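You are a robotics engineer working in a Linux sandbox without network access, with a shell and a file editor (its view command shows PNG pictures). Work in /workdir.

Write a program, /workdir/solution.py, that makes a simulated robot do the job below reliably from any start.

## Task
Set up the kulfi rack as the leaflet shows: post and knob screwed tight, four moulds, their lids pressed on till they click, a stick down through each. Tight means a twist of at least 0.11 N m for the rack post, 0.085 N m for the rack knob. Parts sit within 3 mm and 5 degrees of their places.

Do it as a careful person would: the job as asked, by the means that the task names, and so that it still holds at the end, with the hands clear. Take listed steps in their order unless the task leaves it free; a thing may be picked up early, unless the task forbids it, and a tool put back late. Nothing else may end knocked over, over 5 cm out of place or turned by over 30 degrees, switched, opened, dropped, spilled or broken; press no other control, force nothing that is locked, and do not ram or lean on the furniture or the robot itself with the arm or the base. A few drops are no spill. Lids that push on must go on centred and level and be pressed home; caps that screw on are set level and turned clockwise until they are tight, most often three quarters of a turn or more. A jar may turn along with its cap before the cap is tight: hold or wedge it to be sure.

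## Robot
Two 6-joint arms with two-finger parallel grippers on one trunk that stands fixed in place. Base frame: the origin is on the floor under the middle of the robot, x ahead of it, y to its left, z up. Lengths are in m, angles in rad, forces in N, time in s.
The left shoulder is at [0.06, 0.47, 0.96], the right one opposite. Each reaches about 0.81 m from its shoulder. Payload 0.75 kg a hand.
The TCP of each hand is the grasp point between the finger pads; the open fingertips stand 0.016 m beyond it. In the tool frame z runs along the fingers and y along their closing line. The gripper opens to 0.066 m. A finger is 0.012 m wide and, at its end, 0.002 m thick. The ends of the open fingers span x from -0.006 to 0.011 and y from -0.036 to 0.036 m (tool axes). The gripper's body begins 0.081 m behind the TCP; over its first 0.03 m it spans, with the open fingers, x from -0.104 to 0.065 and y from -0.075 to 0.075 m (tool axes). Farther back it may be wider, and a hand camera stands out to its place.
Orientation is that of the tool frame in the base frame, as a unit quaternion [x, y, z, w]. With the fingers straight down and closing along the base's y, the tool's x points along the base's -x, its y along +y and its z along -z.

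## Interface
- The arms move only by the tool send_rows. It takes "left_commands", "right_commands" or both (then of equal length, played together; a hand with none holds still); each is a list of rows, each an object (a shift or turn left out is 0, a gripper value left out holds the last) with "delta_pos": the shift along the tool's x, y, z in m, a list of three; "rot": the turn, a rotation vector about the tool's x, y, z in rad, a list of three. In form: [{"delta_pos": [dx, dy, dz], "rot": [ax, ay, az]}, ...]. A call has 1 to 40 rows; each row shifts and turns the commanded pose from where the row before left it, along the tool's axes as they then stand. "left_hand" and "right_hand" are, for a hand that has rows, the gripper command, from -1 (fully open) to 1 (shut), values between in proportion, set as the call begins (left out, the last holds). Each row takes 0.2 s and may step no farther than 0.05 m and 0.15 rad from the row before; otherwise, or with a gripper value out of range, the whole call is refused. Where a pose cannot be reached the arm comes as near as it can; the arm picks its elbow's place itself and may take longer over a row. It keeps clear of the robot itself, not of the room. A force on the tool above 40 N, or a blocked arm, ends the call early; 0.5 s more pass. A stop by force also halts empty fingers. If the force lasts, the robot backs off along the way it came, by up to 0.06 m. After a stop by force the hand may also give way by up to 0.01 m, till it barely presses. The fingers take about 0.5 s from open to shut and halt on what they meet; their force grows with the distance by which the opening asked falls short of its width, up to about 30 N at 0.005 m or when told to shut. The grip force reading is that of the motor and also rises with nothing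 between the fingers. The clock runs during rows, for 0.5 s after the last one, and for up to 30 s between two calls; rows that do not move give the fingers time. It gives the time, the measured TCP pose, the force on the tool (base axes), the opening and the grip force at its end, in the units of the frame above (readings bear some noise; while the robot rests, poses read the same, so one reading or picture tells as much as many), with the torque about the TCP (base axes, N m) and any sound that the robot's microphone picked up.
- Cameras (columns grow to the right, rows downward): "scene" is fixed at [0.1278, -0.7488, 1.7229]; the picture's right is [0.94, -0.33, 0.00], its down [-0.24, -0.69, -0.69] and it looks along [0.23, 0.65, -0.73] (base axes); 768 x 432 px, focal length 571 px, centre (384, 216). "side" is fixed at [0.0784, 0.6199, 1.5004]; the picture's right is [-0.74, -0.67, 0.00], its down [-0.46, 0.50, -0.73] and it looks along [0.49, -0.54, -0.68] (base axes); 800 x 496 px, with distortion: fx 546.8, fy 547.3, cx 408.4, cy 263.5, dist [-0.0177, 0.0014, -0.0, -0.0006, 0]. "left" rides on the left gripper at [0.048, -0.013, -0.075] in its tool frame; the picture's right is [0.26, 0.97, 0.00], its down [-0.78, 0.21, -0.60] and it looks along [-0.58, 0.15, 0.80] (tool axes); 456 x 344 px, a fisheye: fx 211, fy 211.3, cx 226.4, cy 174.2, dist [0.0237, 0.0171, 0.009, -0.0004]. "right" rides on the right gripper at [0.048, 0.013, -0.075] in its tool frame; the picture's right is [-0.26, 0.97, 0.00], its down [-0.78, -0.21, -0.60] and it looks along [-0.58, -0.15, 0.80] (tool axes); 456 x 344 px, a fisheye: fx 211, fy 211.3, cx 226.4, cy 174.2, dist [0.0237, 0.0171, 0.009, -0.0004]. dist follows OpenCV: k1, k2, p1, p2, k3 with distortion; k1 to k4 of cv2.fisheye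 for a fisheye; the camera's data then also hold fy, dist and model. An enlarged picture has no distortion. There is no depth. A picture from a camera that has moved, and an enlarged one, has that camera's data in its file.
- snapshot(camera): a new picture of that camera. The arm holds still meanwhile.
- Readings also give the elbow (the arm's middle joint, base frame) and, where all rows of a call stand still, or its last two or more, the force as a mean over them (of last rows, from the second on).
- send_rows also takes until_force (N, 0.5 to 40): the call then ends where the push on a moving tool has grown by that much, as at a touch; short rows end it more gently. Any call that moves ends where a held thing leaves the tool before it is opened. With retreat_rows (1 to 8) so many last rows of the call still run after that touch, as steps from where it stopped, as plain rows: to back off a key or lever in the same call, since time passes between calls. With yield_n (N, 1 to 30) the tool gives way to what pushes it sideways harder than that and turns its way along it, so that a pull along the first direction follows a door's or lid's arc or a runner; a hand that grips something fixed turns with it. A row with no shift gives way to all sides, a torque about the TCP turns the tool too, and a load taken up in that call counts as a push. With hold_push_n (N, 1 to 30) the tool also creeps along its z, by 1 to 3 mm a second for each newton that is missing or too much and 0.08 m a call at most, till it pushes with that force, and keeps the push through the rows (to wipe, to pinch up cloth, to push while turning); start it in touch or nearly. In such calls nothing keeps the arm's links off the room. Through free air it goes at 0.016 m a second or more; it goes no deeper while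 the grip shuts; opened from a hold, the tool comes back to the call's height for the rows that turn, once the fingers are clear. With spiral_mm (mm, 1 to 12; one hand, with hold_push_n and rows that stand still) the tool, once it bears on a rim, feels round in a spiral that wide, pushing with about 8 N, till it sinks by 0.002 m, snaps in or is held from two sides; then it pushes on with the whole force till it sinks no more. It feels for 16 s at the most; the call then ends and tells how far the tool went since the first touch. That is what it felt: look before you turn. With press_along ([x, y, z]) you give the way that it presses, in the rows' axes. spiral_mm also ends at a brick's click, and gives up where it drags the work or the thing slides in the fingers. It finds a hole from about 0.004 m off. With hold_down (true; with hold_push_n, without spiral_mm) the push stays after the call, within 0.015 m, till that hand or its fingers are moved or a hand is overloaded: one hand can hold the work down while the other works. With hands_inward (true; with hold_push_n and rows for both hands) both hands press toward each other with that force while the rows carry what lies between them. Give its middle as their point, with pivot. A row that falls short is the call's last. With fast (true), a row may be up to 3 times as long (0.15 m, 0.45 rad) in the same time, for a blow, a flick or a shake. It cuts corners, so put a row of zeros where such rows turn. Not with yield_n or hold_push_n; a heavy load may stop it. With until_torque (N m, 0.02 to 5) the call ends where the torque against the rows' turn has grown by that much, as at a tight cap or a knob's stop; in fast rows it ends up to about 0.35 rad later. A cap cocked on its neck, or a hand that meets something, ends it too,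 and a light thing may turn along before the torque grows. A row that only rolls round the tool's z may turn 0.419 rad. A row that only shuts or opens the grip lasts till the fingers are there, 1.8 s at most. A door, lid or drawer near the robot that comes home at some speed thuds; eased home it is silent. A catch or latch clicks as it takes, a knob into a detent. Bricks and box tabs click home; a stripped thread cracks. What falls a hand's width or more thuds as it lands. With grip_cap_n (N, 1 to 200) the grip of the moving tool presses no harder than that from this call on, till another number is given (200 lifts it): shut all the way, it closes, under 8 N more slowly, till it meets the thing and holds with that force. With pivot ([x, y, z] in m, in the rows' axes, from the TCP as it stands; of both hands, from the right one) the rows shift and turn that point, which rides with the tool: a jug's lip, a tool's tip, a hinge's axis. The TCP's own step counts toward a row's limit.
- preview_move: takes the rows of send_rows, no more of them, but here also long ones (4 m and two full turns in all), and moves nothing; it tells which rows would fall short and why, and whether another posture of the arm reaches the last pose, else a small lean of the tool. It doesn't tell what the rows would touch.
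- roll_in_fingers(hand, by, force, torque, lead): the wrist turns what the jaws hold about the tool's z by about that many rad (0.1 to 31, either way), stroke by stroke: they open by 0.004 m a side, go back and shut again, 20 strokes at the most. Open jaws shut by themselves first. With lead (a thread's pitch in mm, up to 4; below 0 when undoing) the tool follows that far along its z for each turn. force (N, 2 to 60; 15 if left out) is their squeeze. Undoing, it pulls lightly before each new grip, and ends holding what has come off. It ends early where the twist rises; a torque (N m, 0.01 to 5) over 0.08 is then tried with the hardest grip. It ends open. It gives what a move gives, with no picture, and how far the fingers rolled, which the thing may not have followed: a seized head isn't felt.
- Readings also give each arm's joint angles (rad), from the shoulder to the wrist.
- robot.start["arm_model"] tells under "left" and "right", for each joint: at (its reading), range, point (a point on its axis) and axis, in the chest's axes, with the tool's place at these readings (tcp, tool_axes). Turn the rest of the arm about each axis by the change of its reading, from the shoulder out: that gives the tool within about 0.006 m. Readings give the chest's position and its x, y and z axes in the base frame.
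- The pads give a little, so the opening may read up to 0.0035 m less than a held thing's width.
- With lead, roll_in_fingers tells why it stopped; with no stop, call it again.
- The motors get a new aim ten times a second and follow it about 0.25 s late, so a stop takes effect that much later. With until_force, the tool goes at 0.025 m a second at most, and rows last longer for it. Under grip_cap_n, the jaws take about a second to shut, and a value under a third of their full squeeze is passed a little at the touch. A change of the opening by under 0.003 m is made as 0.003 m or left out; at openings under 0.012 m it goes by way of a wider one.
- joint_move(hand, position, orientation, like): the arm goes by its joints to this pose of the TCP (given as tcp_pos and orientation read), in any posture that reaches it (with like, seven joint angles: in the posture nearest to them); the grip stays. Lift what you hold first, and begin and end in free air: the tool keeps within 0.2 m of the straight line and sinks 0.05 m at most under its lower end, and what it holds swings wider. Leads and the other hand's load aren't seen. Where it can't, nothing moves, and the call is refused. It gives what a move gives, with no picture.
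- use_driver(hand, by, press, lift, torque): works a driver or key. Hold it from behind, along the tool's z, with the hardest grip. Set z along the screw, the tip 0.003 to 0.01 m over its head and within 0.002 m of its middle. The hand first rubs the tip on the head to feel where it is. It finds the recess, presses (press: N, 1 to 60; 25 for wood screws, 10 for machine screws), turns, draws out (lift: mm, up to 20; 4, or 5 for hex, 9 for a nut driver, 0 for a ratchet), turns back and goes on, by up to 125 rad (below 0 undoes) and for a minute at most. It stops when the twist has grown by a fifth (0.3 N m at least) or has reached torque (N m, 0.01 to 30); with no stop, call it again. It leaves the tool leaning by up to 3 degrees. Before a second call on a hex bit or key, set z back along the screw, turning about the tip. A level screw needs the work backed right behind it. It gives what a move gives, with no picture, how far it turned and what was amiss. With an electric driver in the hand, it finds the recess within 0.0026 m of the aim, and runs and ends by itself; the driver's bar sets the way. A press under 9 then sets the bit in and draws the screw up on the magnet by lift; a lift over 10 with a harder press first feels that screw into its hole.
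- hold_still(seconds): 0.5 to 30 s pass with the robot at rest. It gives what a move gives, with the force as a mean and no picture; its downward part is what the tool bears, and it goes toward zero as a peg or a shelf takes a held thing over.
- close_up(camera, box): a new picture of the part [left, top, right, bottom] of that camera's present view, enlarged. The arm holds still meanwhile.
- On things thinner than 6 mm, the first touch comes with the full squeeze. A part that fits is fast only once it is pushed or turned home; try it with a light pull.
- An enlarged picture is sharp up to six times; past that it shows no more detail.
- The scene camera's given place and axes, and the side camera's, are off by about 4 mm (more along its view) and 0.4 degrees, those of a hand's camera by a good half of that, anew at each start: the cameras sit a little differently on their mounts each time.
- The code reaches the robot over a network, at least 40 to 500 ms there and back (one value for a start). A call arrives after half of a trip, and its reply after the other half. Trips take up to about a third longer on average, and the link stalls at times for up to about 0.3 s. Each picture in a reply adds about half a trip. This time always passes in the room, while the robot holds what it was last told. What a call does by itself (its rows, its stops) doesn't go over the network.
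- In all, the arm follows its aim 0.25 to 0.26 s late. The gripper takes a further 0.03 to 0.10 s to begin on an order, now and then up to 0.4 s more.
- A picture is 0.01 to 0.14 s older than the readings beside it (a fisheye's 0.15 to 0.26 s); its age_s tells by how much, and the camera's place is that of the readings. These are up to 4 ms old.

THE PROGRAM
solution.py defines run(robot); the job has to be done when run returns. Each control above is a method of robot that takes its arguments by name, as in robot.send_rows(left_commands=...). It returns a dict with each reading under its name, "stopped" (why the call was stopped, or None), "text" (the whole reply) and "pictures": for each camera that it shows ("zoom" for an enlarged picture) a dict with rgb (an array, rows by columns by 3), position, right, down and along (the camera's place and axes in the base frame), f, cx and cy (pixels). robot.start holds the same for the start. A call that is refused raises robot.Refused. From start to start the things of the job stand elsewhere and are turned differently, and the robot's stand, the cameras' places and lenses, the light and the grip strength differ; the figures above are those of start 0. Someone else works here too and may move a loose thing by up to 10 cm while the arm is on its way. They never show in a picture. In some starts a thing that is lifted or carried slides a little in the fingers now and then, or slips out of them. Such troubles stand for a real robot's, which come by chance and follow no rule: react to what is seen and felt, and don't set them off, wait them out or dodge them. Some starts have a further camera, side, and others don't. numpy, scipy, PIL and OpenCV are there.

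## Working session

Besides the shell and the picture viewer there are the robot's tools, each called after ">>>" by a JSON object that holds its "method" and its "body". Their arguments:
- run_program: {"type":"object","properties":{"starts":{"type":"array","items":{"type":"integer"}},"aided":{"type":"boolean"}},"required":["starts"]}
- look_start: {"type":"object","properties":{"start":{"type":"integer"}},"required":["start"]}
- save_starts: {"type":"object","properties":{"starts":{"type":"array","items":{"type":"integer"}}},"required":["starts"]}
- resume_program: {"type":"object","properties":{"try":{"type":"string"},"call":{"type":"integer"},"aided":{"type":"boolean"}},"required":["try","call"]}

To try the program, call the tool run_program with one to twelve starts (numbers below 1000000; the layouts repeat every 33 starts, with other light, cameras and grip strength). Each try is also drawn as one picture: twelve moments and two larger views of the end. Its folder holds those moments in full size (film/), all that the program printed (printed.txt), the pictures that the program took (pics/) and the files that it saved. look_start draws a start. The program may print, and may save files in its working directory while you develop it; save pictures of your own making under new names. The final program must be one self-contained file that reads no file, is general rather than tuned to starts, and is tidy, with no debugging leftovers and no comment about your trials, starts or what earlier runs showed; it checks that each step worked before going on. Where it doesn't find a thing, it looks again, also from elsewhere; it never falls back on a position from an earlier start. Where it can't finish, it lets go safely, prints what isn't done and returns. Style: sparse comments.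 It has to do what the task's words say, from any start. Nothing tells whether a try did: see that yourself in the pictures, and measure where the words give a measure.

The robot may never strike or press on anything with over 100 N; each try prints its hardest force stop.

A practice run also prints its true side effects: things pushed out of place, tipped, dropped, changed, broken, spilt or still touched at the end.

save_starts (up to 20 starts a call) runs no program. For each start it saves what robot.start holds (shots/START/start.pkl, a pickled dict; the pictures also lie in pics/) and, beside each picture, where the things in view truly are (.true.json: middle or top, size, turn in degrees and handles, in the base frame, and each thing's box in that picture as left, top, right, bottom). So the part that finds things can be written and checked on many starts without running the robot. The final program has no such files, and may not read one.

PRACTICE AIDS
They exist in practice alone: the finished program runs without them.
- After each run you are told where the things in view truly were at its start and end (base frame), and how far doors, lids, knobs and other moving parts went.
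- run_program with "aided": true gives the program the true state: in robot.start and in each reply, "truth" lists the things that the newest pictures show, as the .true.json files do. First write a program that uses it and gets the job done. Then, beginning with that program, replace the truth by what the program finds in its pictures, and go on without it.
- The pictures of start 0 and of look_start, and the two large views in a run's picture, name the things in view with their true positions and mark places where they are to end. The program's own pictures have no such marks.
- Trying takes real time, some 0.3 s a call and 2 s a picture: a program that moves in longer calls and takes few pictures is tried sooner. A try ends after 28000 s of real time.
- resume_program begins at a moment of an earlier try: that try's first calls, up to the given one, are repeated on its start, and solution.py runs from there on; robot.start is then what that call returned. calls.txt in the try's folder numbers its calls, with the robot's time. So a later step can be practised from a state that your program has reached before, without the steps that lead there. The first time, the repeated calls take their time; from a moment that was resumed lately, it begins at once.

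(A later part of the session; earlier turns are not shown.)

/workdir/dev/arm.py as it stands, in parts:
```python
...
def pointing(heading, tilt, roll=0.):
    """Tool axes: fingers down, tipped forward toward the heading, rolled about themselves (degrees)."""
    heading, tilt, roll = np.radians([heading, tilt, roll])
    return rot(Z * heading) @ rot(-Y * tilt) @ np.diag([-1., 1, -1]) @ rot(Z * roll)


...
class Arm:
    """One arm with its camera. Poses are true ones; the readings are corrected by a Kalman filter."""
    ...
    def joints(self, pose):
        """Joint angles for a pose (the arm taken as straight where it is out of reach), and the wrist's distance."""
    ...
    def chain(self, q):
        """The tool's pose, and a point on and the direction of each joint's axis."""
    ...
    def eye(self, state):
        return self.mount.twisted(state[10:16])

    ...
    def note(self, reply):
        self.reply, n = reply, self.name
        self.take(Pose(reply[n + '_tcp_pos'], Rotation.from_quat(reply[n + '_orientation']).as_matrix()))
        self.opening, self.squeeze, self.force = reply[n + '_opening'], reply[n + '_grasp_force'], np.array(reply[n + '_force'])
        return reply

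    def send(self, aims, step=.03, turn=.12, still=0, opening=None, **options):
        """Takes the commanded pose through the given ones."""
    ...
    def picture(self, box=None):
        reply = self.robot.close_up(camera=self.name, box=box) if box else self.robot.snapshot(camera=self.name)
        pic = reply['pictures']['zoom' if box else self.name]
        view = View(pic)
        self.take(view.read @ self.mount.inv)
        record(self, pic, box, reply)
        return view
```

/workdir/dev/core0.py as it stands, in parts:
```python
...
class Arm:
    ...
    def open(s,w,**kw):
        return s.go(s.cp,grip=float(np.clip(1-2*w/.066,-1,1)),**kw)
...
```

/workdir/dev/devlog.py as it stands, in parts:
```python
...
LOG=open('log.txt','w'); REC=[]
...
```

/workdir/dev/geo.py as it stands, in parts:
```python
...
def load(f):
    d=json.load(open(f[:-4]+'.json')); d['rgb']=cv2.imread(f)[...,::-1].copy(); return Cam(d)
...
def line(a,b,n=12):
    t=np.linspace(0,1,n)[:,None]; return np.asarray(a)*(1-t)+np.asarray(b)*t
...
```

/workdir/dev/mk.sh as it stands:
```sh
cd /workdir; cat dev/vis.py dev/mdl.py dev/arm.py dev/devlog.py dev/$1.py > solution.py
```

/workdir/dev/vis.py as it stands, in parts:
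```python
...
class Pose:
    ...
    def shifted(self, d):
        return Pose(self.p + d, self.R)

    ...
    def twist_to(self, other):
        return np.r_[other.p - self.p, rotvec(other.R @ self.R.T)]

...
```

View /tmp/a.png

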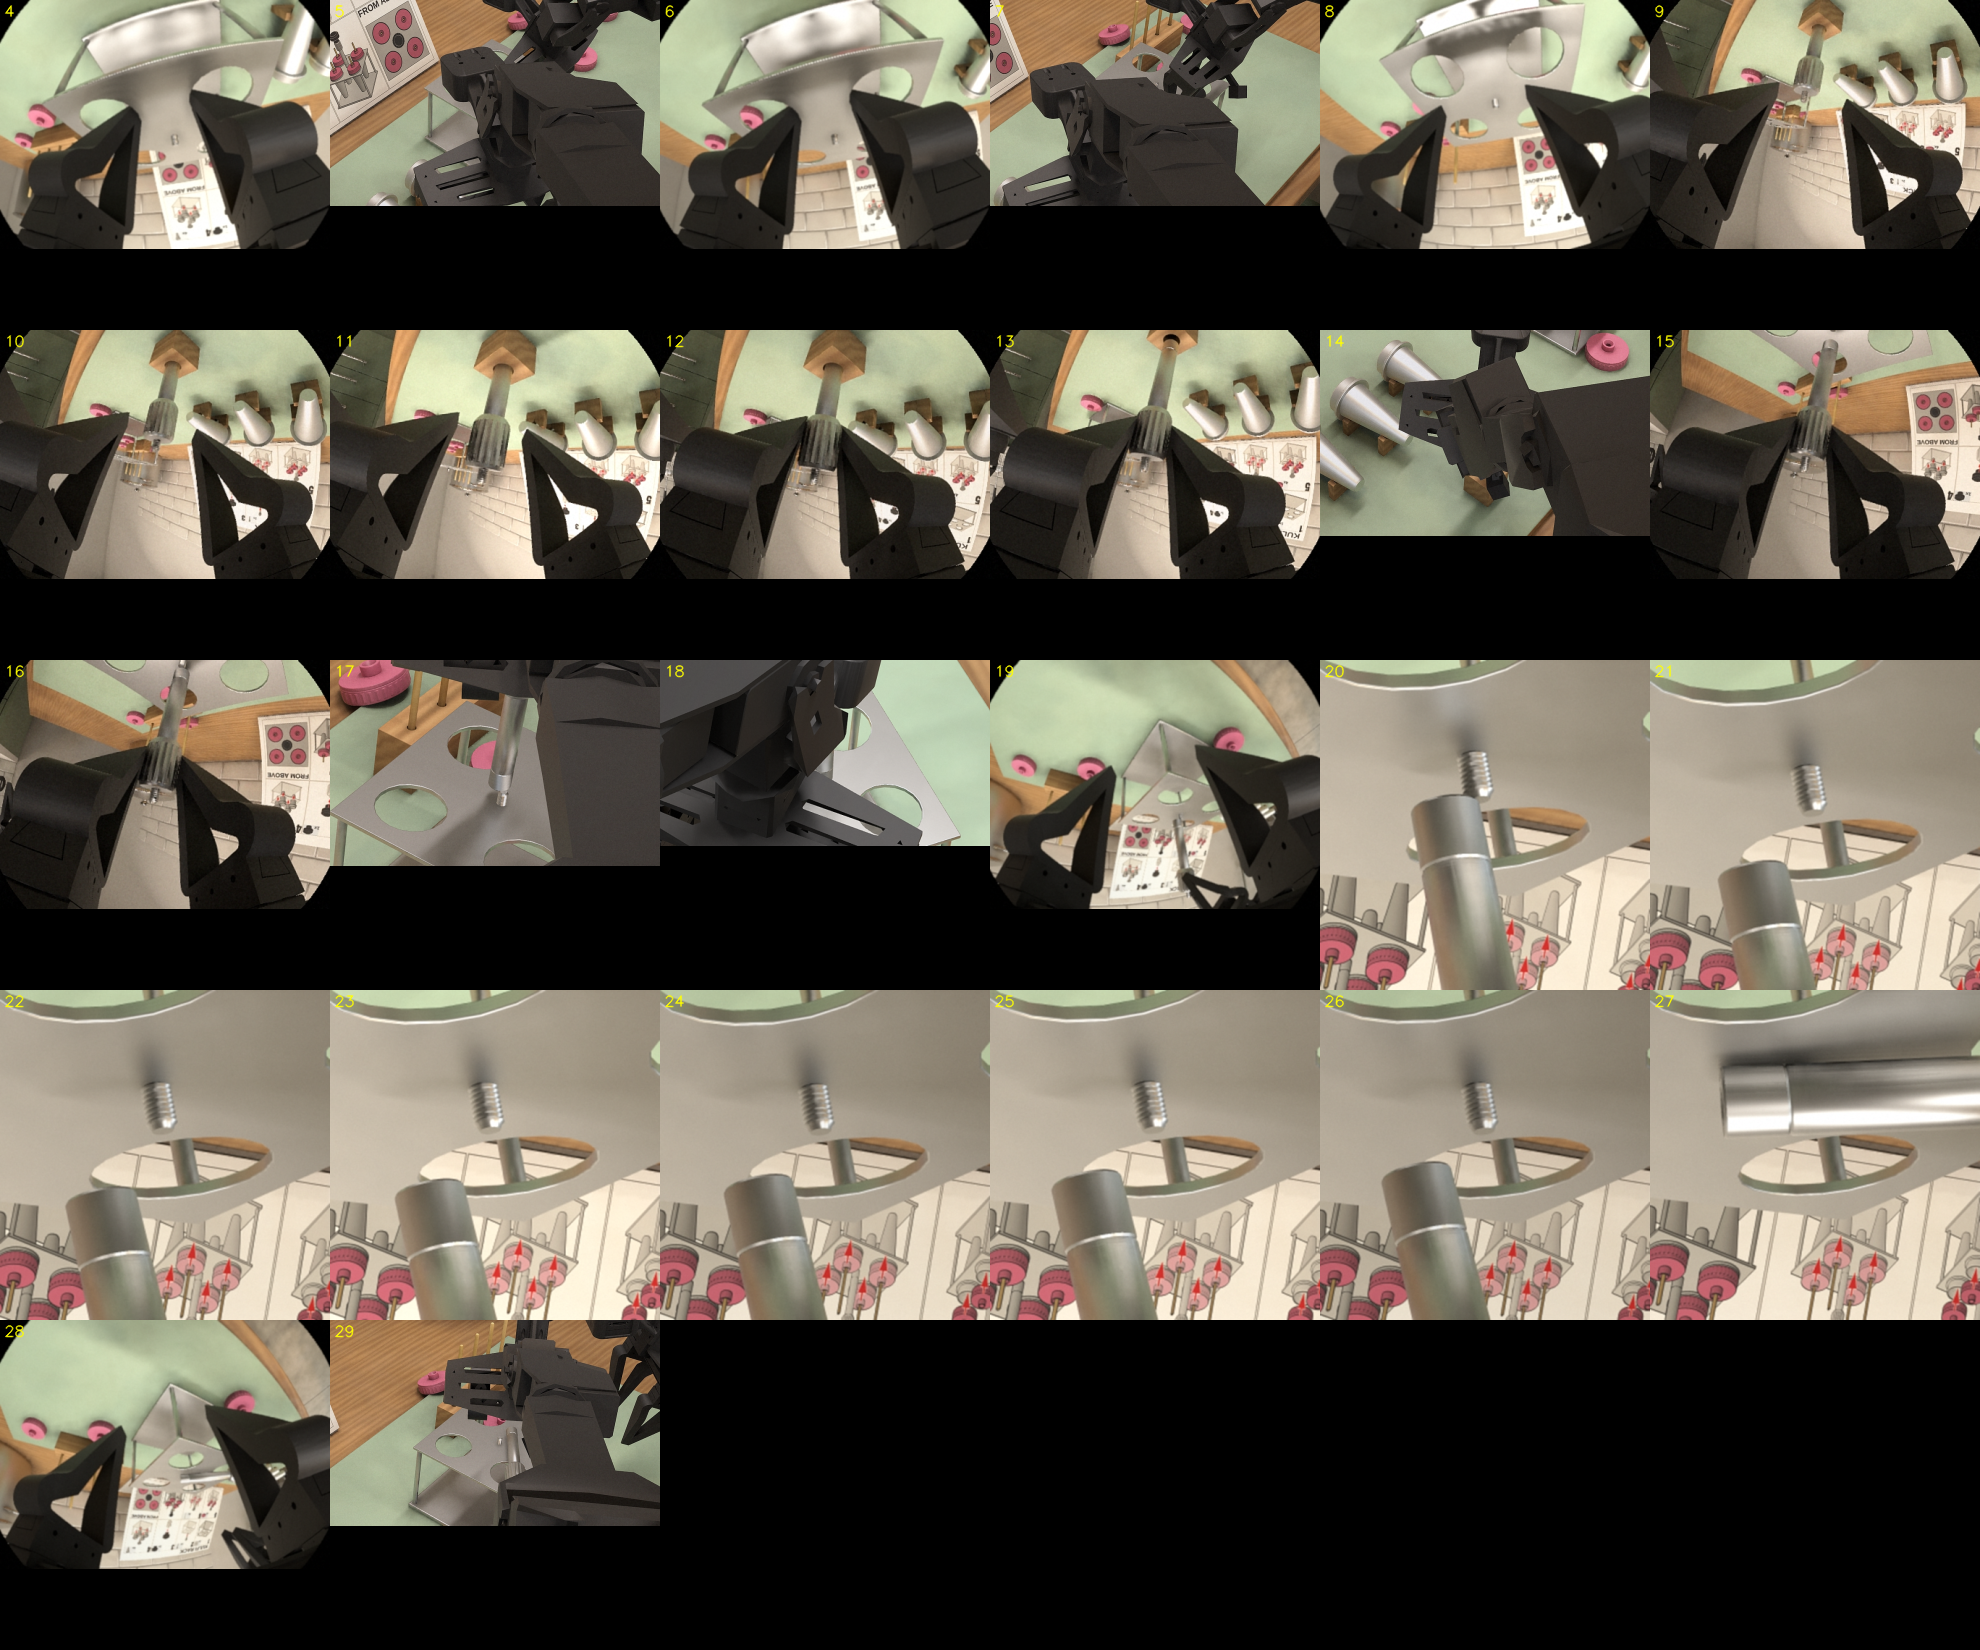

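```bash
cd /workdir/dev
cat > e4.py <<'E'
def main(robot,L,R):
    D=[]
    def go(A,q,tag,still=1):
        A.send([A.chain(q)[0]],still=still); r=A.reply
        D.append((tag,A.name,r['time_s'],q.copy(),A.joints(A.read)[0],np.array(r[A.name+'_joint angles']),A.force,np.array(r[A.name+'_wrist_torque'])))
    print(robot.start['right_orientation'],robot.start['right_tcp_pos'],robot.start['right_joint angles'])
    for A,T in ((R,Pose([.44,-.1,.98],pointing(45,0))),(R,Pose([.36,-.3,.92],pointing(30,10))),(L,Pose([.45,.02,1.0],pointing(-50,60)))):
        A.send([T],still=2); q0=A.joints(T)[0]; s=np.array([1,-1,1,1,1,1])*np.array([.6,1,1,1,1,1])
        tag=len(D)
        for k in list(range(0,15))+list(range(15,-15,-1))+list(range(-15,8))+list(range(8,-1,-1)): go(A,q0+s*k*.005,tag)
        for k in range(3): go(A,q0,tag,20)
        for k in (12,0,-12,0): go(A,q0+s*k*.005,tag); go(A,q0+s*k*.005,tag,20)
    pickle.dump(D,open('fr.pkl','wb'))
E
sh mk.sh e4
```

```text
(no output)
```

>>> {"method": "run_program", "body": {"starts": [0]}}

```text
start 0: the program ran to its end; ended at 402 s after 267 calls; force stops 0; side effects: none; picture: runs/009_start0/film.png
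truly, at the start (base frame, m): kulfi mould middle [0.486, 0.13, 0.775], turned -90.0 degrees; bamboo stick middle [0.579, -0.2, 0.809], turned -90.0 degrees; kulfi mould middle [0.486, 0.205, 0.775], turned -90.0 degrees; bamboo stick middle [0.579, -0.235, 0.809], turned -90.0 degrees; kulfi mould middle [0.486, 0.28, 0.775], turned -90.0 degrees; bamboo stick middle [0.579, -0.27, 0.809], turned -90.0 degrees; kulfi mould middle [0.486, 0.355, 0.775], turned -90.0 degrees; bamboo stick middle [0.579, -0.305, 0.809], turned -90.0 degrees; rack post middle [0.354, 0.18, 0.796], turned -90.0 degrees; rack knob middle [0.32, 0.293, 0.757], turned 126.0 degrees; mould lid middle [0.36, -0.067, 0.753], turned -95.0 degrees; mould lid middle [0.525, -0.241, 0.753], turned 152.0 degrees; mould lid middle [0.57, -0.376, 0.753], turned -75.0 degrees; mould lid middle [0.656, -0.266, 0.751], turned -172.0 degrees; kulfi rack middle [0.519, -0.02, 0.794], turned -90.0 degrees; green parts board middle [0.469, -0.02, 0.756], turned -90.0 degrees
truly, at the end (base frame, m): kulfi mould middle [0.486, 0.13, 0.775], turned -90.0 degrees; bamboo stick middle [0.579, -0.2, 0.809], turned -90.0 degrees; kulfi mould middle [0.486, 0.205, 0.775], turned -90.0 degrees; bamboo stick middle [0.579, -0.235, 0.809], turned -90.0 degrees; kulfi mould middle [0.486, 0.28, 0.775], turned -90.0 degrees; bamboo stick middle [0.579, -0.27, 0.809], turned -90.0 degrees; kulfi mould middle [0.486, 0.355, 0.775], turned -90.0 degrees; bamboo stick middle [0.579, -0.305, 0.809], turned -90.0 degrees; rack post middle [0.354, 0.18, 0.796], turned -90.0 degrees; rack knob middle [0.32, 0.293, 0.757], turned 126.0 degrees; mould lid middle [0.36, -0.067, 0.753], turned -95.0 degrees; mould lid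 middle [0.525, -0.241, 0.753], turned 152.0 degrees; mould lid middle [0.57, -0.376, 0.753], turned -75.0 degrees; mould lid middle [0.656, -0.266, 0.751], turned -172.0 degrees; kulfi rack middle [0.519, -0.02, 0.794], turned -90.0 degrees; green parts board middle [0.469, -0.02, 0.756], turned -90.0 degrees
[0.0, 1.0, 0.011, -0.014] [0.3383, -0.7038, 1.0339] [-0.698, 0.04, 0.0, 1.611, 0.0, 1.527, -0.7]
```

```bash
cd /workdir; python3 - <<'E'
import pickle,numpy as np
try:
    import matplotlib; matplotlib.use('Agg'); import matplotlib.pyplot as plt
except Exception as e: print(e); raise
D=pickle.load(open('runs/009_start0/fr.pkl','rb'))
tags=sorted({d[0] for d in D})
fig,ax=plt.subplots(6,3,figsize=(18,14))
for c,t in enumerate(tags):
    E=[d for d in D if d[0]==t]; aim=np.array([d[3] for d in E]); q=np.array([d[4] for d in E]); j=np.array([d[5] for d in E])[:,[0,1,3,4,5,6]]
    print(aim[0].round(3),q[0].round(3),j[0], (np.abs(np.abs(j-j[0])-np.abs(q-q[0]))).max(0).round(4))
    for k in range(6): ax[k,c].plot((aim[:,k]-aim[0,k])*1000,'k-'); ax[k,c].plot((q[:,k]-aim[0,k])*1000,'r.-'); ax[k,c].plot((q[:,k]-aim[:,k])*1000,'b.-'); ax[k,c].grid()
plt.tight_layout(); plt.savefig('/tmp/a.png',dpi=90)
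E
```

```text
No module named 'matplotlib'Traceback (most recent call last):
  File "<stdin>", line 3, in <module>
ModuleNotFoundError: No module named 'matplotlib'
```

```bash
cd /workdir; cat > dev/plot.py <<'E'
import numpy as np,cv2
COL=[(0,0,0),(0,0,255),(255,0,0),(0,150,0),(200,0,200),(0,150,200)]
def plot(series,w=600,h=220,title='',xs=None):
    im=np.full((h,w,3),255,np.uint8); lo=min(np.min(s) for s in series); hi=max(np.max(s) for s in series); hi+=1e-9; pad=(hi-lo)*.05; lo-=pad; hi+=pad
    st=10**np.floor(np.log10((hi-lo)/3)); st*=1 if (hi-lo)/st<8 else 2 if (hi-lo)/st<16 else 5
    yy=lambda v:int(h-1-(v-lo)/(hi-lo)*(h-1))
    for v in np.arange(np.ceil(lo/st)*st,hi,st): cv2.line(im,(30,yy(v)),(w,yy(v)),(220,220,220),1); cv2.putText(im,f'{v:.3g}',(0,yy(v)+4),0,.35,(0,0,0),1,cv2.LINE_AA)
    for s,c in zip(series,COL):
        x=np.arange(len(s)) if xs is None else np.asarray(xs); x=(x-x.min())/(x.max()-x.min())
        p=[(int(32+(w-36)*a),yy(v)) for a,v in zip(x,s)]
        if xs is None: cv2.polylines(im,[np.array(p)],False,c,1,cv2.LINE_AA)
        for a in p: cv2.circle(im,a,1,c,-1)
    cv2.putText(im,title,(40,12),0,.4,(0,0,0),1,cv2.LINE_AA); return im
E
python3 - <<'E'
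import pickle,numpy as np,sys,cv2
sys.path.insert(0,'dev'); from plot import plot
D=pickle.load(open('runs/009_start0/fr.pkl','rb'))
tags=sorted({d[0] for d in D}); cols=[]
for c,t in enumerate(tags):
    E=[d for d in D if d[0]==t]; aim=np.array([d[3] for d in E]); q=np.array([d[4] for d in E]); j=np.array([d[5] for d in E])[:,[0,1,3,4,5,6]]
    print(aim[0].round(3),q[0].round(3),j[0], (np.abs(np.abs(j-j[0])-np.abs(q-q[0]))).max(0).round(4))
    cols.append(np.vstack([plot([(aim[:,k]-aim[0,k])*1000,(q[:,k]-aim[0,k])*1000,(q[:,k]-aim[:,k])*1000],title=f'joint {k}') for k in range(6)]))
cv2.imwrite('/tmp/a.png',np.hstack(cols))
E
```

```text
[ 0.772  0.855  0.652  0.     1.634 -0.013] [ 0.773  0.855  0.678 -0.02   1.623 -0.008] [ 0.773  0.658  0.876 -0.019  1.621 -0.009] [0.0018 0.0051 0.0072 0.0031 0.0077 0.0033]
[ 0.514  0.157  1.92   0.002  0.89  -0.01 ] [ 0.521  0.188  1.913 -0.024  0.892  0.009] [ 0.52  -0.009  2.11  -0.023  0.892  0.007] [0.0024 0.0038 0.0032 0.0038 0.0038 0.0055]
[-0.85   0.515  1.491 -0.215  0.091  0.225] [-0.855  0.507  1.485 -0.241  0.101  0.242] [ 0.853  0.311  1.681  0.248  0.103 -0.25 ] [0.003  0.0018 0.0029 0.067  0.0048 0.0755]
```

View /tmp/a.png

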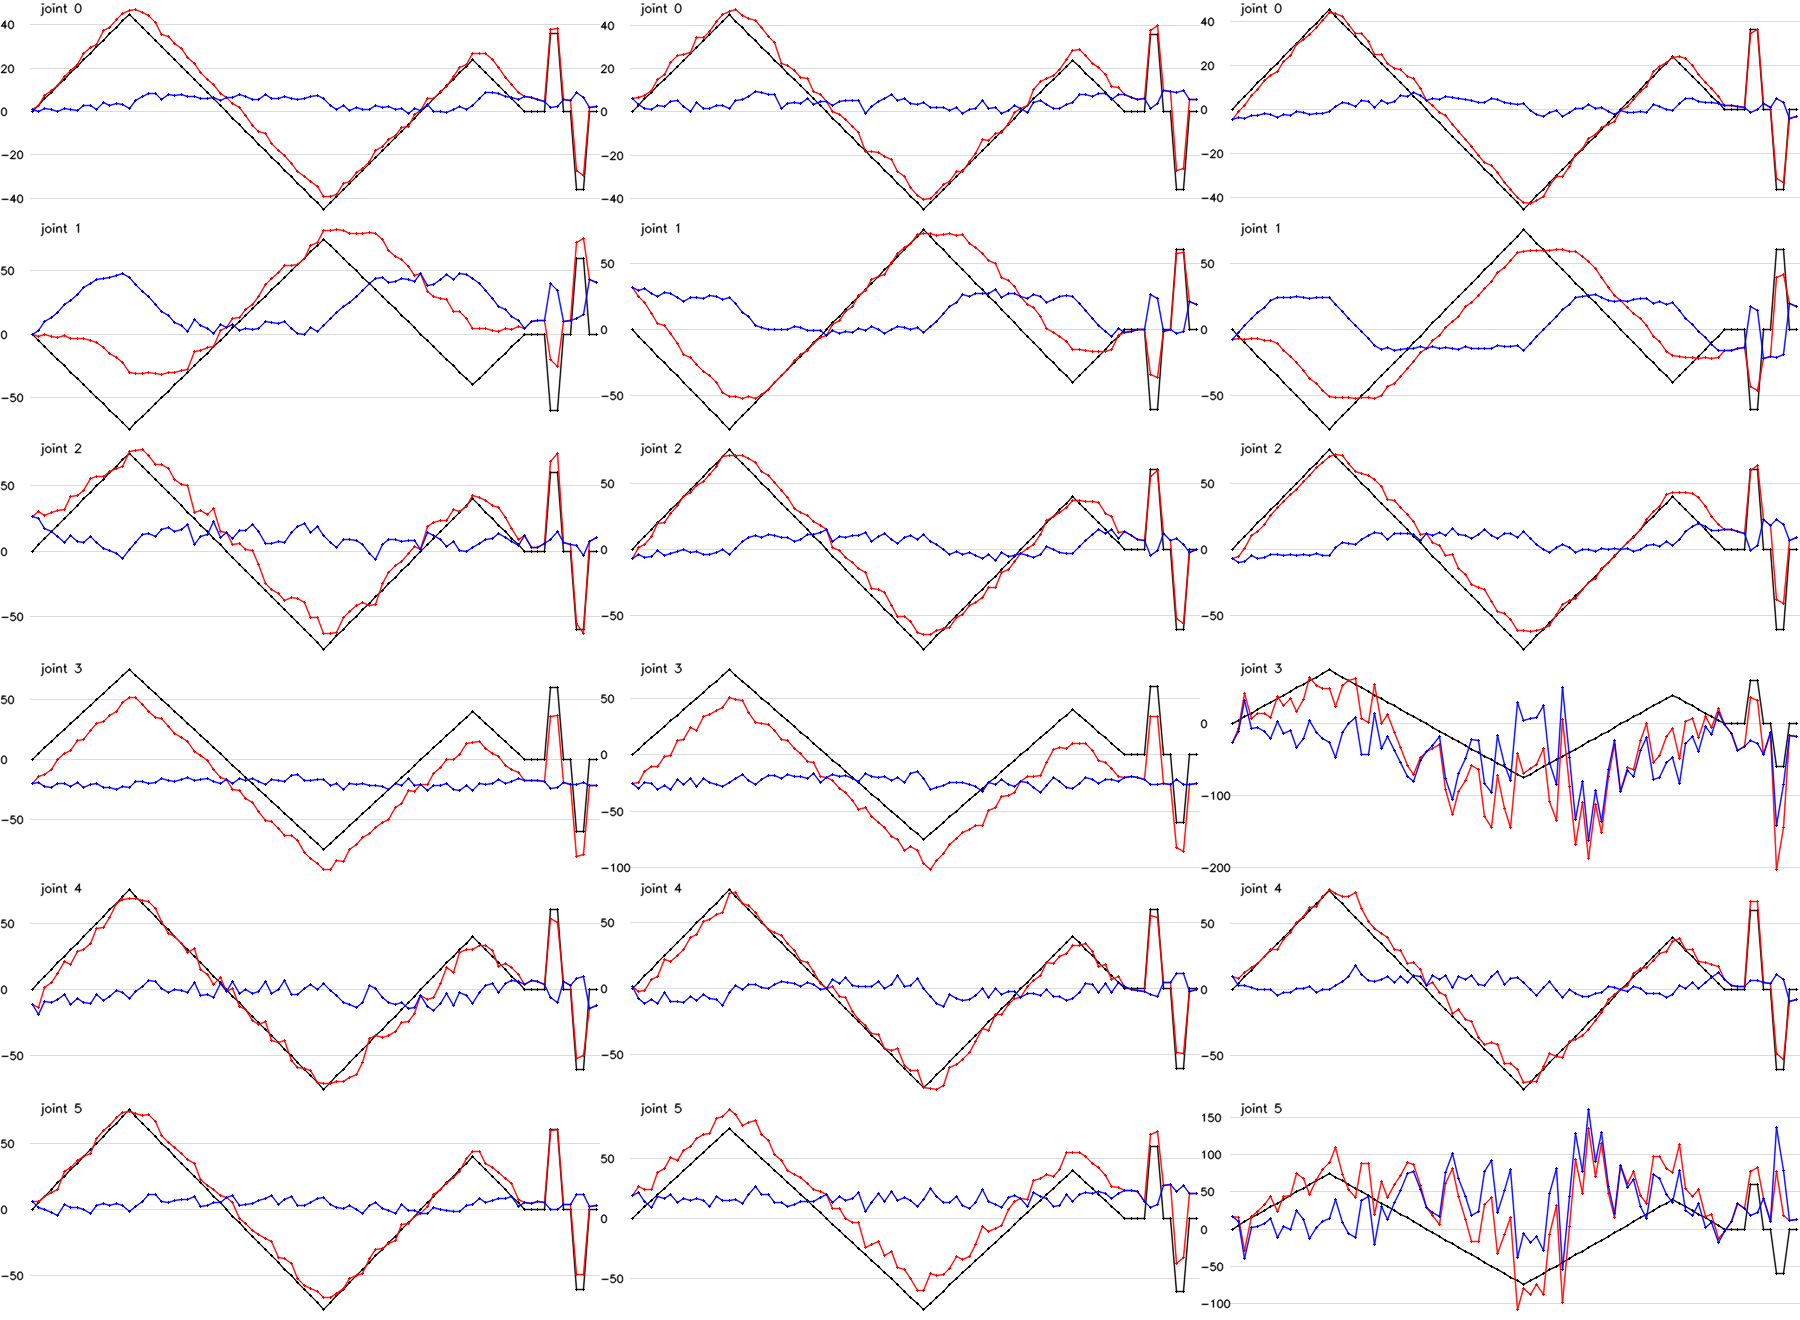

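```bash
cd /workdir; python3 - <<'E'
import pickle,numpy as np,sys,cv2
sys.path.insert(0,'dev'); from plot import plot
np.set_printoptions(suppress=True,linewidth=200)
D=pickle.load(open('runs/009_start0/fr.pkl','rb'))
exec(open('dev/vis.py').read()); exec(open('dev/arm.py').read())
tags=sorted({d[0] for d in D}); cols=[]
for c,t in enumerate(tags):
    E=[d for d in D if d[0]==t]; aim=np.array([d[3] for d in E]); q=np.array([d[4] for d in E]); j=np.array([d[5] for d in E])[:,[0,1,3,4,5,6]]
    s=np.array([1,1,1,1,1,1]) if E[0][1]=='right' else np.array([-1,1,1,-1,1,-1])
    j=j*s+[0,.1974,-.1974,0,0,0]
    A=Arm.__new__(Arm); A.shoulder=np.array([.06,-.47 if E[0][1]=='right' else .47,.96])
    tw=np.array([A.chain(a)[0].twist_to(A.chain(b)[0]) for a,b in zip(j,q)])*1000
    print('fk-vs-read',tw.mean(0).round(2),tw.std(0).round(2))
    tau=[]
    for d,jj in zip(E,j):
        T,P,ax=A.chain(jj); tau.append((ax*(np.cross(T.p-P,d[6])+d[7])).sum(1))
    tau=np.array(tau); lag=(j-aim)
    print('kp',[round(np.polyfit(lag[:,k],tau[:,k],1)[0],1) for k in range(6)],'tau range',tau.min(0).round(2),tau.max(0).round(2))
    cols.append(np.vstack([plot([lag[:,k]*1000,tau[:,k]/[100,150,150,40,40,10][k]*1000],title=f'joint {k}') for k in range(6)]))
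cv2.imwrite('/tmp/a.png',np.hstack(cols))
E
```

```text
fk-vs-read [-0.21 -0.27  0.29  0.42 -0.56 -0.36] [0.26 0.27 0.38 1.06 1.11 1.23]
kp [np.float64(50.4), np.float64(-44.8), np.float64(268.1), np.float64(38.4), np.float64(328.1), np.float64(3.8)] tau range [-1.15 -2.63 -5.97 -0.45 -5.04 -0.06] [0.48 2.97 5.84 0.46 4.71 0.05]
fk-vs-read [-0.27 -0.27 -0.01  0.42 -0.67 -0.83] [0.24 0.28 0.31 1.02 1.23 1.08]
kp [np.float64(34.5), np.float64(-25.4), np.float64(437.1), np.float64(35.0), np.float64(299.8), np.float64(3.1)] tau range [-0.55 -1.06 -4.01 -0.38 -2.7  -0.12] [0.56 1.47 4.2  0.42 2.46 0.12]
fk-vs-read [-0.28  0.11  0.31 -1.26  0.01  0.31] [0.3  0.27 0.44 1.05 1.17 1.17]
kp [np.float64(-105.5), np.float64(78.7), np.float64(185.7), np.float64(-0.4), np.float64(141.6), np.float64(0.4)] tau range [-1.38 -1.91 -2.62 -0.12 -1.4  -0.11] [1.28 2.78 2.96 0.1  1.52 0.09]
```

View /tmp/a.png

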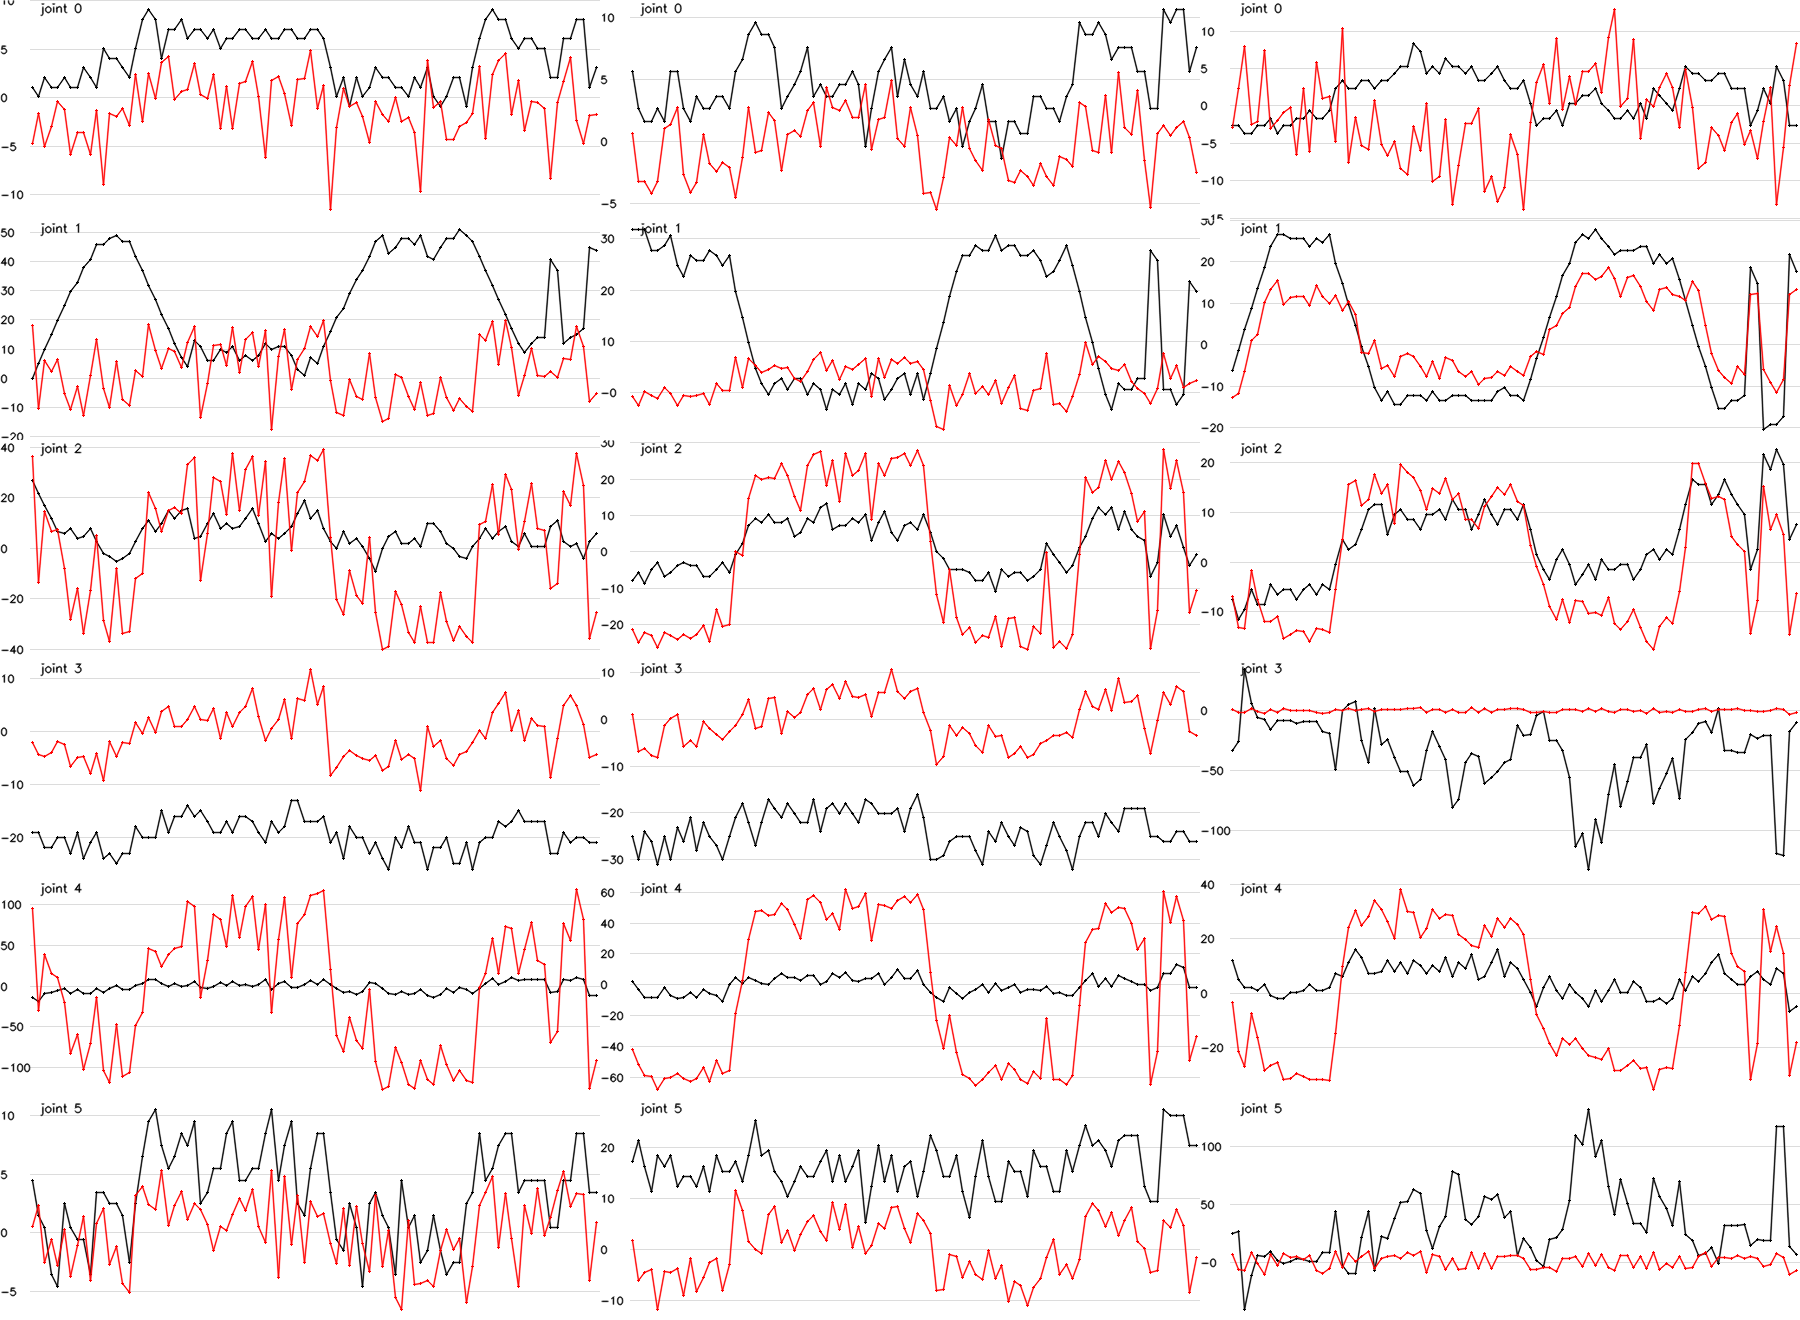

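```bash
cd /workdir/dev; cat > e4.py <<'E'
def main(robot,L,R):
    A=R; T=Pose([.40,-.15,.95],pointing(45,0))
    r=robot.joint_move(hand='right',position=T.p.tolist(),orientation=Rotation.from_matrix(T.R).as_quat().tolist()); print(r['text']); A.note(r); A.aim=T
    q0=A.joints(T)[0]
    def go(q,tag,**k):
        A.send([A.chain(q)[0]],**{'still':1,**k}); j=np.array(A.reply['right_joint angles'])[[0,1,3,4,5,6]]+[0,.1974,-.1974,0,0,0]
        print(tag,((j-q0)*1000).round().astype(int),((j-q)*1000).round().astype(int),((A.read.p-T.p)*1000).round(1),file=LOG)
    go(q0,'still',still=3)
    e=np.eye(6)
    for k in range(1,7): go(q0+e[5]*k*.02,'roll')
    go(q0,'back')
    for k in range(1,9): go(q0+e[0]*k*.002,'waist')
    go(q0,'back')
    for k in range(1,9): go(q0+e[4]*k*.003,'pitch')
    go(q0,'back')
    for k in range(1,9): go(q0+e[2]*k*.003,'elbow')
    up=A.joints(T.shifted(Z*.05))[0]
    for k in range(4): go(up,'up'); go(q0,'down')
    for k in range(4): go(up,'up'); go(q0,'slow',step=.002)
    for k in range(1,9): go(A.joints(T.shifted(-Z*.001*k))[0],'sink')
    for k in range(4): A.picture(); print(((A.read.p-T.p)*1000).round(1),file=LOG)
E
sh mk.sh e4
```

```text
(no output)
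```

>>> {"method": "run_program", "body": {"starts": [0]}}

```text
start 0: the program ran to its end; ended at 94 s after 63 calls; force stops 0; side effects: none; picture: runs/010_start0/film.png
truly, at the start (base frame, m): kulfi mould middle [0.486, 0.13, 0.775], turned -90.0 degrees; bamboo stick middle [0.579, -0.2, 0.809], turned -90.0 degrees; kulfi mould middle [0.486, 0.205, 0.775], turned -90.0 degrees; bamboo stick middle [0.579, -0.235, 0.809], turned -90.0 degrees; kulfi mould middle [0.486, 0.28, 0.775], turned -90.0 degrees; bamboo stick middle [0.579, -0.27, 0.809], turned -90.0 degrees; kulfi mould middle [0.486, 0.355, 0.775], turned -90.0 degrees; bamboo stick middle [0.579, -0.305, 0.809], turned -90.0 degrees; rack post middle [0.354, 0.18, 0.796], turned -90.0 degrees; rack knob middle [0.32, 0.293, 0.757], turned 126.0 degrees; mould lid middle [0.36, -0.067, 0.753], turned -95.0 degrees; mould lid middle [0.525, -0.241, 0.753], turned 152.0 degrees; mould lid middle [0.57, -0.376, 0.753], turned -75.0 degrees; mould lid middle [0.656, -0.266, 0.751], turned -172.0 degrees; kulfi rack middle [0.519, -0.02, 0.794], turned -90.0 degrees; green parts board middle [0.469, -0.02, 0.756], turned -90.0 degrees
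truly, at the end (base frame, m): kulfi mould middle [0.486, 0.13, 0.775], turned -90.0 degrees; bamboo stick middle [0.579, -0.2, 0.809], turned -90.0 degrees; kulfi mould middle [0.486, 0.205, 0.775], turned -90.0 degrees; bamboo stick middle [0.579, -0.235, 0.809], turned -90.0 degrees; kulfi mould middle [0.486, 0.28, 0.775], turned -90.0 degrees; bamboo stick middle [0.579, -0.27, 0.809], turned -90.0 degrees; kulfi mould middle [0.486, 0.355, 0.775], turned -90.0 degrees; bamboo stick middle [0.579, -0.305, 0.809], turned -90.0 degrees; rack post middle [0.354, 0.18, 0.796], turned -90.0 degrees; rack knob middle [0.32, 0.293, 0.757], turned 126.0 degrees; mould lid middle [0.36, -0.067, 0.753], turned -95.0 degrees; mould lid middle [0.525, -0.241, 0.753], turned 152.0 degrees; mould lid middle [0.57, -0.376, 0.753], turned -75.0 degrees; mould lid middle [0.656, -0.266, 0.751], turned -172.0 degrees; kulfi rack middle [0.519, -0.02, 0.794], turned -90.0 degrees; green parts board middle [0.469, -0.02, 0.756], turned -90.0 degrees
time_s: 2.5
left_tcp_pos: [0.2701, 0.1063, 1.068]
left_orientation: [0.001, 1.0, 0.005, -0.003]
left_force: [0.7, -1.4, 1.7]
left_wrist_torque: [0.27, 0.14, 0.03]
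left_opening: 0.066
left_grasp_force: 0.0
left_joint angles: [1.047, 0.22, 0.0, 1.257, 0.0, 1.677, 1.044]
left_elbow: [0.122, 0.3629, 1.2399]
right_tcp_pos: [0.3975, -0.1542, 0.9437]
right_orientation: [-0.38, 0.925, -0.005, -0.011]
right_force: [-10.1, -9.7, -1.1]
right_wrist_torque: [-0.23, 0.31, 0.01]
right_opening: 0.066
right_grasp_force: 0.0
right_joint angles: [0.752, 0.412, 0.0, 1.386, -0.002, 1.368, -0.026]
right_elbow: [0.188, -0.35, 1.2109]
chest position: [0.0, 0.0001, 0.96]
chest axes: [[1.0, 0.0, 0.0], [0.0, 1.0, 0.0], [0.0, 0.0, 1.0]]
```

```bash
cd /workdir; cat runs/010_start0/printed.txt; grep -v ' r send' runs/010_start0/log.txt
```

```text
time_s: 2.5
left_tcp_pos: [0.2701, 0.1063, 1.068]
left_orientation: [0.001, 1.0, 0.005, -0.003]
left_force: [0.7, -1.4, 1.7]
left_wrist_torque: [0.27, 0.14, 0.03]
left_opening: 0.066
left_grasp_force: 0.0
left_joint angles: [1.047, 0.22, 0.0, 1.257, 0.0, 1.677, 1.044]
left_elbow: [0.122, 0.3629, 1.2399]
right_tcp_pos: [0.3975, -0.1542, 0.9437]
right_orientation: [-0.38, 0.925, -0.005, -0.011]
right_force: [-10.1, -9.7, -1.1]
right_wrist_torque: [-0.23, 0.31, 0.01]
right_opening: 0.066
right_grasp_force: 0.0
right_joint angles: [0.752, 0.412, 0.0, 1.386, -0.002, 1.368, -0.026]
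right_elbow: [0.188, -0.35, 1.2109]
chest position: [0.0, 0.0001, 0.96]
chest axes: [[1.0, 0.0, 0.0], [0.0, 1.0, 0.0], [0.0, 0.0, 1.0]]
still [-3  9  9  2  1 -1] [-3  9  9  2  1 -1] [-2.  -2.6 -6.3]
roll [-3  9  9  2  1 14] [-3  9  9  2  1 -6] [-1.9 -2.5 -6.2]
roll [-3  9  9  2 -1 30] [ -3   9   9   2  -1 -10] [-1.8 -2.3 -6.1]
roll [-3  9  7  2 -1 54] [-3  9  7  2 -1 -6] [-1.7 -2.2 -6.1]
roll [-3  9  7  3 -1 70] [ -3   9   7   3  -1 -10] [-1.6 -2.1 -6.1]
roll [-1  9  7  2  1 98] [-1  9  7  2  1 -2] [-1.4 -2.4 -6.2]
roll [ -1  10   7   2   1 114] [-1 10  7  2  1 -6] [-1.4 -2.2 -6.2]
back [-1 10  7  2 -2 -1] [-1 10  7  2 -2 -1] [-1.  -1.9 -6.4]
waist [-1 10  7  2 -2 -1] [-3 10  7  2 -2 -1] [-1.  -1.9 -6.6]
waist [ 1 10  7  2 -4 -1] [-3 10  7  2 -4 -1] [-1.8 -1.2 -6.6]
waist [ 2 10  7  2 -4  0] [-4 10  7  2 -4  0] [-2.4 -0.3 -6.8]
waist [ 6 10  7  0  1  0] [-2 10  7  0  1  0] [-3.8  0.3 -6.7]
waist [ 8 10  6  0  1  0] [-2 10  6  0  1  0] [-4.1  0.8 -6.5]
waist [11 10  6  0  1  0] [-1 10  6  0  1  0] [-4.8  1.8 -6.4]
waist [13 10  6  0  1  4] [-1 10  6  0  1  4] [-5.7  2.9 -6.2]
waist [13 10  4  0  1  0] [-3 10  4  0  1  0] [-5.7  3.1 -6.2]
back [ 2 12  4  0  1 -1] [ 2 12  4  0  1 -1] [-2.2 -0.9 -6.5]
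pitch [ 2 12  6  0 -2 -1] [ 2 12  6  0 -5 -1] [-1.9 -0.8 -7. ]
pitch [ 1 12  6  2  3 -5] [ 1 12  6  2 -3 -5] [-2.6 -1.6 -7.2]
pitch [ 1 12  7  2  3 -5] [ 1 12  7  2 -6 -5] [-2.6 -1.7 -7.3]
pitch [ 1 12  7  2  3 -5] [ 1 12  7  2 -9 -5] [-2.6 -1.9 -7.5]
pitch [ 1 12  7  0  5 -5] [  1  12   7   0 -10  -5] [-2.8 -2.5 -7.5]
pitch [ 1 12  7  3 13 -1] [ 1 12  7  3 -5 -1] [-4.4 -3.4 -7.5]
pitch [ 1 12  7  2 17 -1] [ 1 12  7  2 -4 -1] [-4.3 -4.1 -7.7]
pitch [ 1 12  7  2 17 -1] [ 1 12  7  2 -7 -1] [-4.3 -4.2 -7.7]
back [-1 12  7  2  1 -1] [-1 12  7  2  1 -1] [-2.2 -1.8 -7.6]
elbow [-1 12  7  2  1 -1] [-1 12  4  2  1 -1] [-2.1 -1.8 -7.6]
elbow [-1 14  7  2 -1 -1] [-1 14  1  2 -1 -1] [-1.7 -1.6 -7.9]
elbow [-1 14  9  0 -2 -1] [-1 14  0  0 -2 -1] [-1.6 -2.2 -8.6]
elbow [-1 14 11  2 -2 -3] [-1 14 -1  2 -2 -3] [-2.1 -2.  -8.9]
elbow [-1 14 14  2 -2 -3] [-1 14 -1  2 -2 -3] [ -3.   -2.8 -10.3]
elbow [-1 14 23  0 -4 -3] [-1 14  5  0 -4 -3] [ -3.9  -4.2 -12.4]
elbow [-1 14 23  0 -4 -3] [-1 14  2  0 -4 -3] [ -4.1  -4.3 -12.8]
elbow [-1 14 23  2 -2 -3] [-1 14 -1  2 -2 -3] [ -4.7  -4.6 -13. ]
up [  -1   16 -113    2  148   -3] [-1 40 18  2 -6 -3] [-1.3 -1.6 26.9]
down [-1 14 -5  2  6 -3] [-1 14 -5  2  6 -3] [ 0.  -0.6 -4.5]
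up [  -1   16 -118    2  153   -3] [-1 40 13  2 -1 -3] [-1.  -1.5 28.5]
down [-1 12 -5  2  5 -3] [-1 12 -5  2  5 -3] [-0.2 -0.6 -4.5]
up [  -1   14 -120    2  151   -3] [-1 38 11  2 -3 -3] [-0.6 -1.1 28.9]
down [-1 12 -5  2  6 -3] [-1 12 -5  2  6 -3] [-0.3 -0.6 -4.3]
up [  -1   14 -117    2  151   -3] [-1 38 14  2 -3 -3] [-1.  -1.6 28.5]
down [-1 12  6  2  1 -3] [-1 12  6  2  1 -3] [-1.8 -1.8 -7.1]
up [  -1   12 -108    2  146   -1] [-1 36 23  2 -8 -1] [-2.1 -2.3 26.5]
slow [-1 10 -5  2  6 -1] [-1 10 -5  2  6 -1] [-0.3 -0.6 -2.8]
up [  -1   10 -113    0  148   -1] [-1 34 18  0 -6 -1] [-1.1 -1.6 28.5]
slow [-1  9  0  0  3 -3] [-1  9  0  0  3 -3] [-0.9 -1.2 -3.7]
up [  -1   10 -108    0  144   -3] [ -1  34  23   0 -10  -3] [-1.8 -2.3 27.4]
slow [-1  9 -1  0  5 -3] [-1  9 -1  0  5 -3] [-0.3 -1.2 -3.3]
up [  -3    9 -111    0  148   -3] [-3 33 20  0 -6 -3] [-1.1 -2.5 29.2]
slow [-1  7 -3  0  6 -5] [-1  7 -3  0  6 -5] [-0.2 -1.2 -1.8]
sink [-1  7 -3  0  5 -3] [-1  6 -5  0  8 -3] [ 0.  -1.  -2.2]
sink [-1  9  0  0 -1 -5] [-1  7 -4  0  5 -5] [ 0.1 -1.  -3.4]
sink [-1  9  2  0 -2 -3] [-1  7 -5  0  7 -3] [ 0.2 -0.7 -4.5]
sink [-1 10  7  0 -8 -3] [-1  7 -2  0  4 -3] [-0.4 -1.4 -6.5]
sink [-1 10  9  0 -9 -5] [-1  6 -2  0  6 -5] [-0.4 -1.1 -7.2]
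sink [ -1  10  13   0 -15  -3] [-1  5  0  0  3 -3] [-0.4 -1.  -8. ]
sink [ -1  10  14   0 -16  -3] [-1  4 -1  0  5 -3] [-0.3 -1.  -8.9]
sink [ -1  12  14   0 -20  -3] [-1  6 -3  0  4 -3] [-0.2 -1.1 -9.9]
pic 0 right None
[-0.  -0.1 -9.7]
pic 1 right None
[-0.  -0.1 -9.9]
pic 2 right None
[ -0.1  -0.1 -10. ]
pic 3 right None
[ -0.2  -0.1 -10.1]
```

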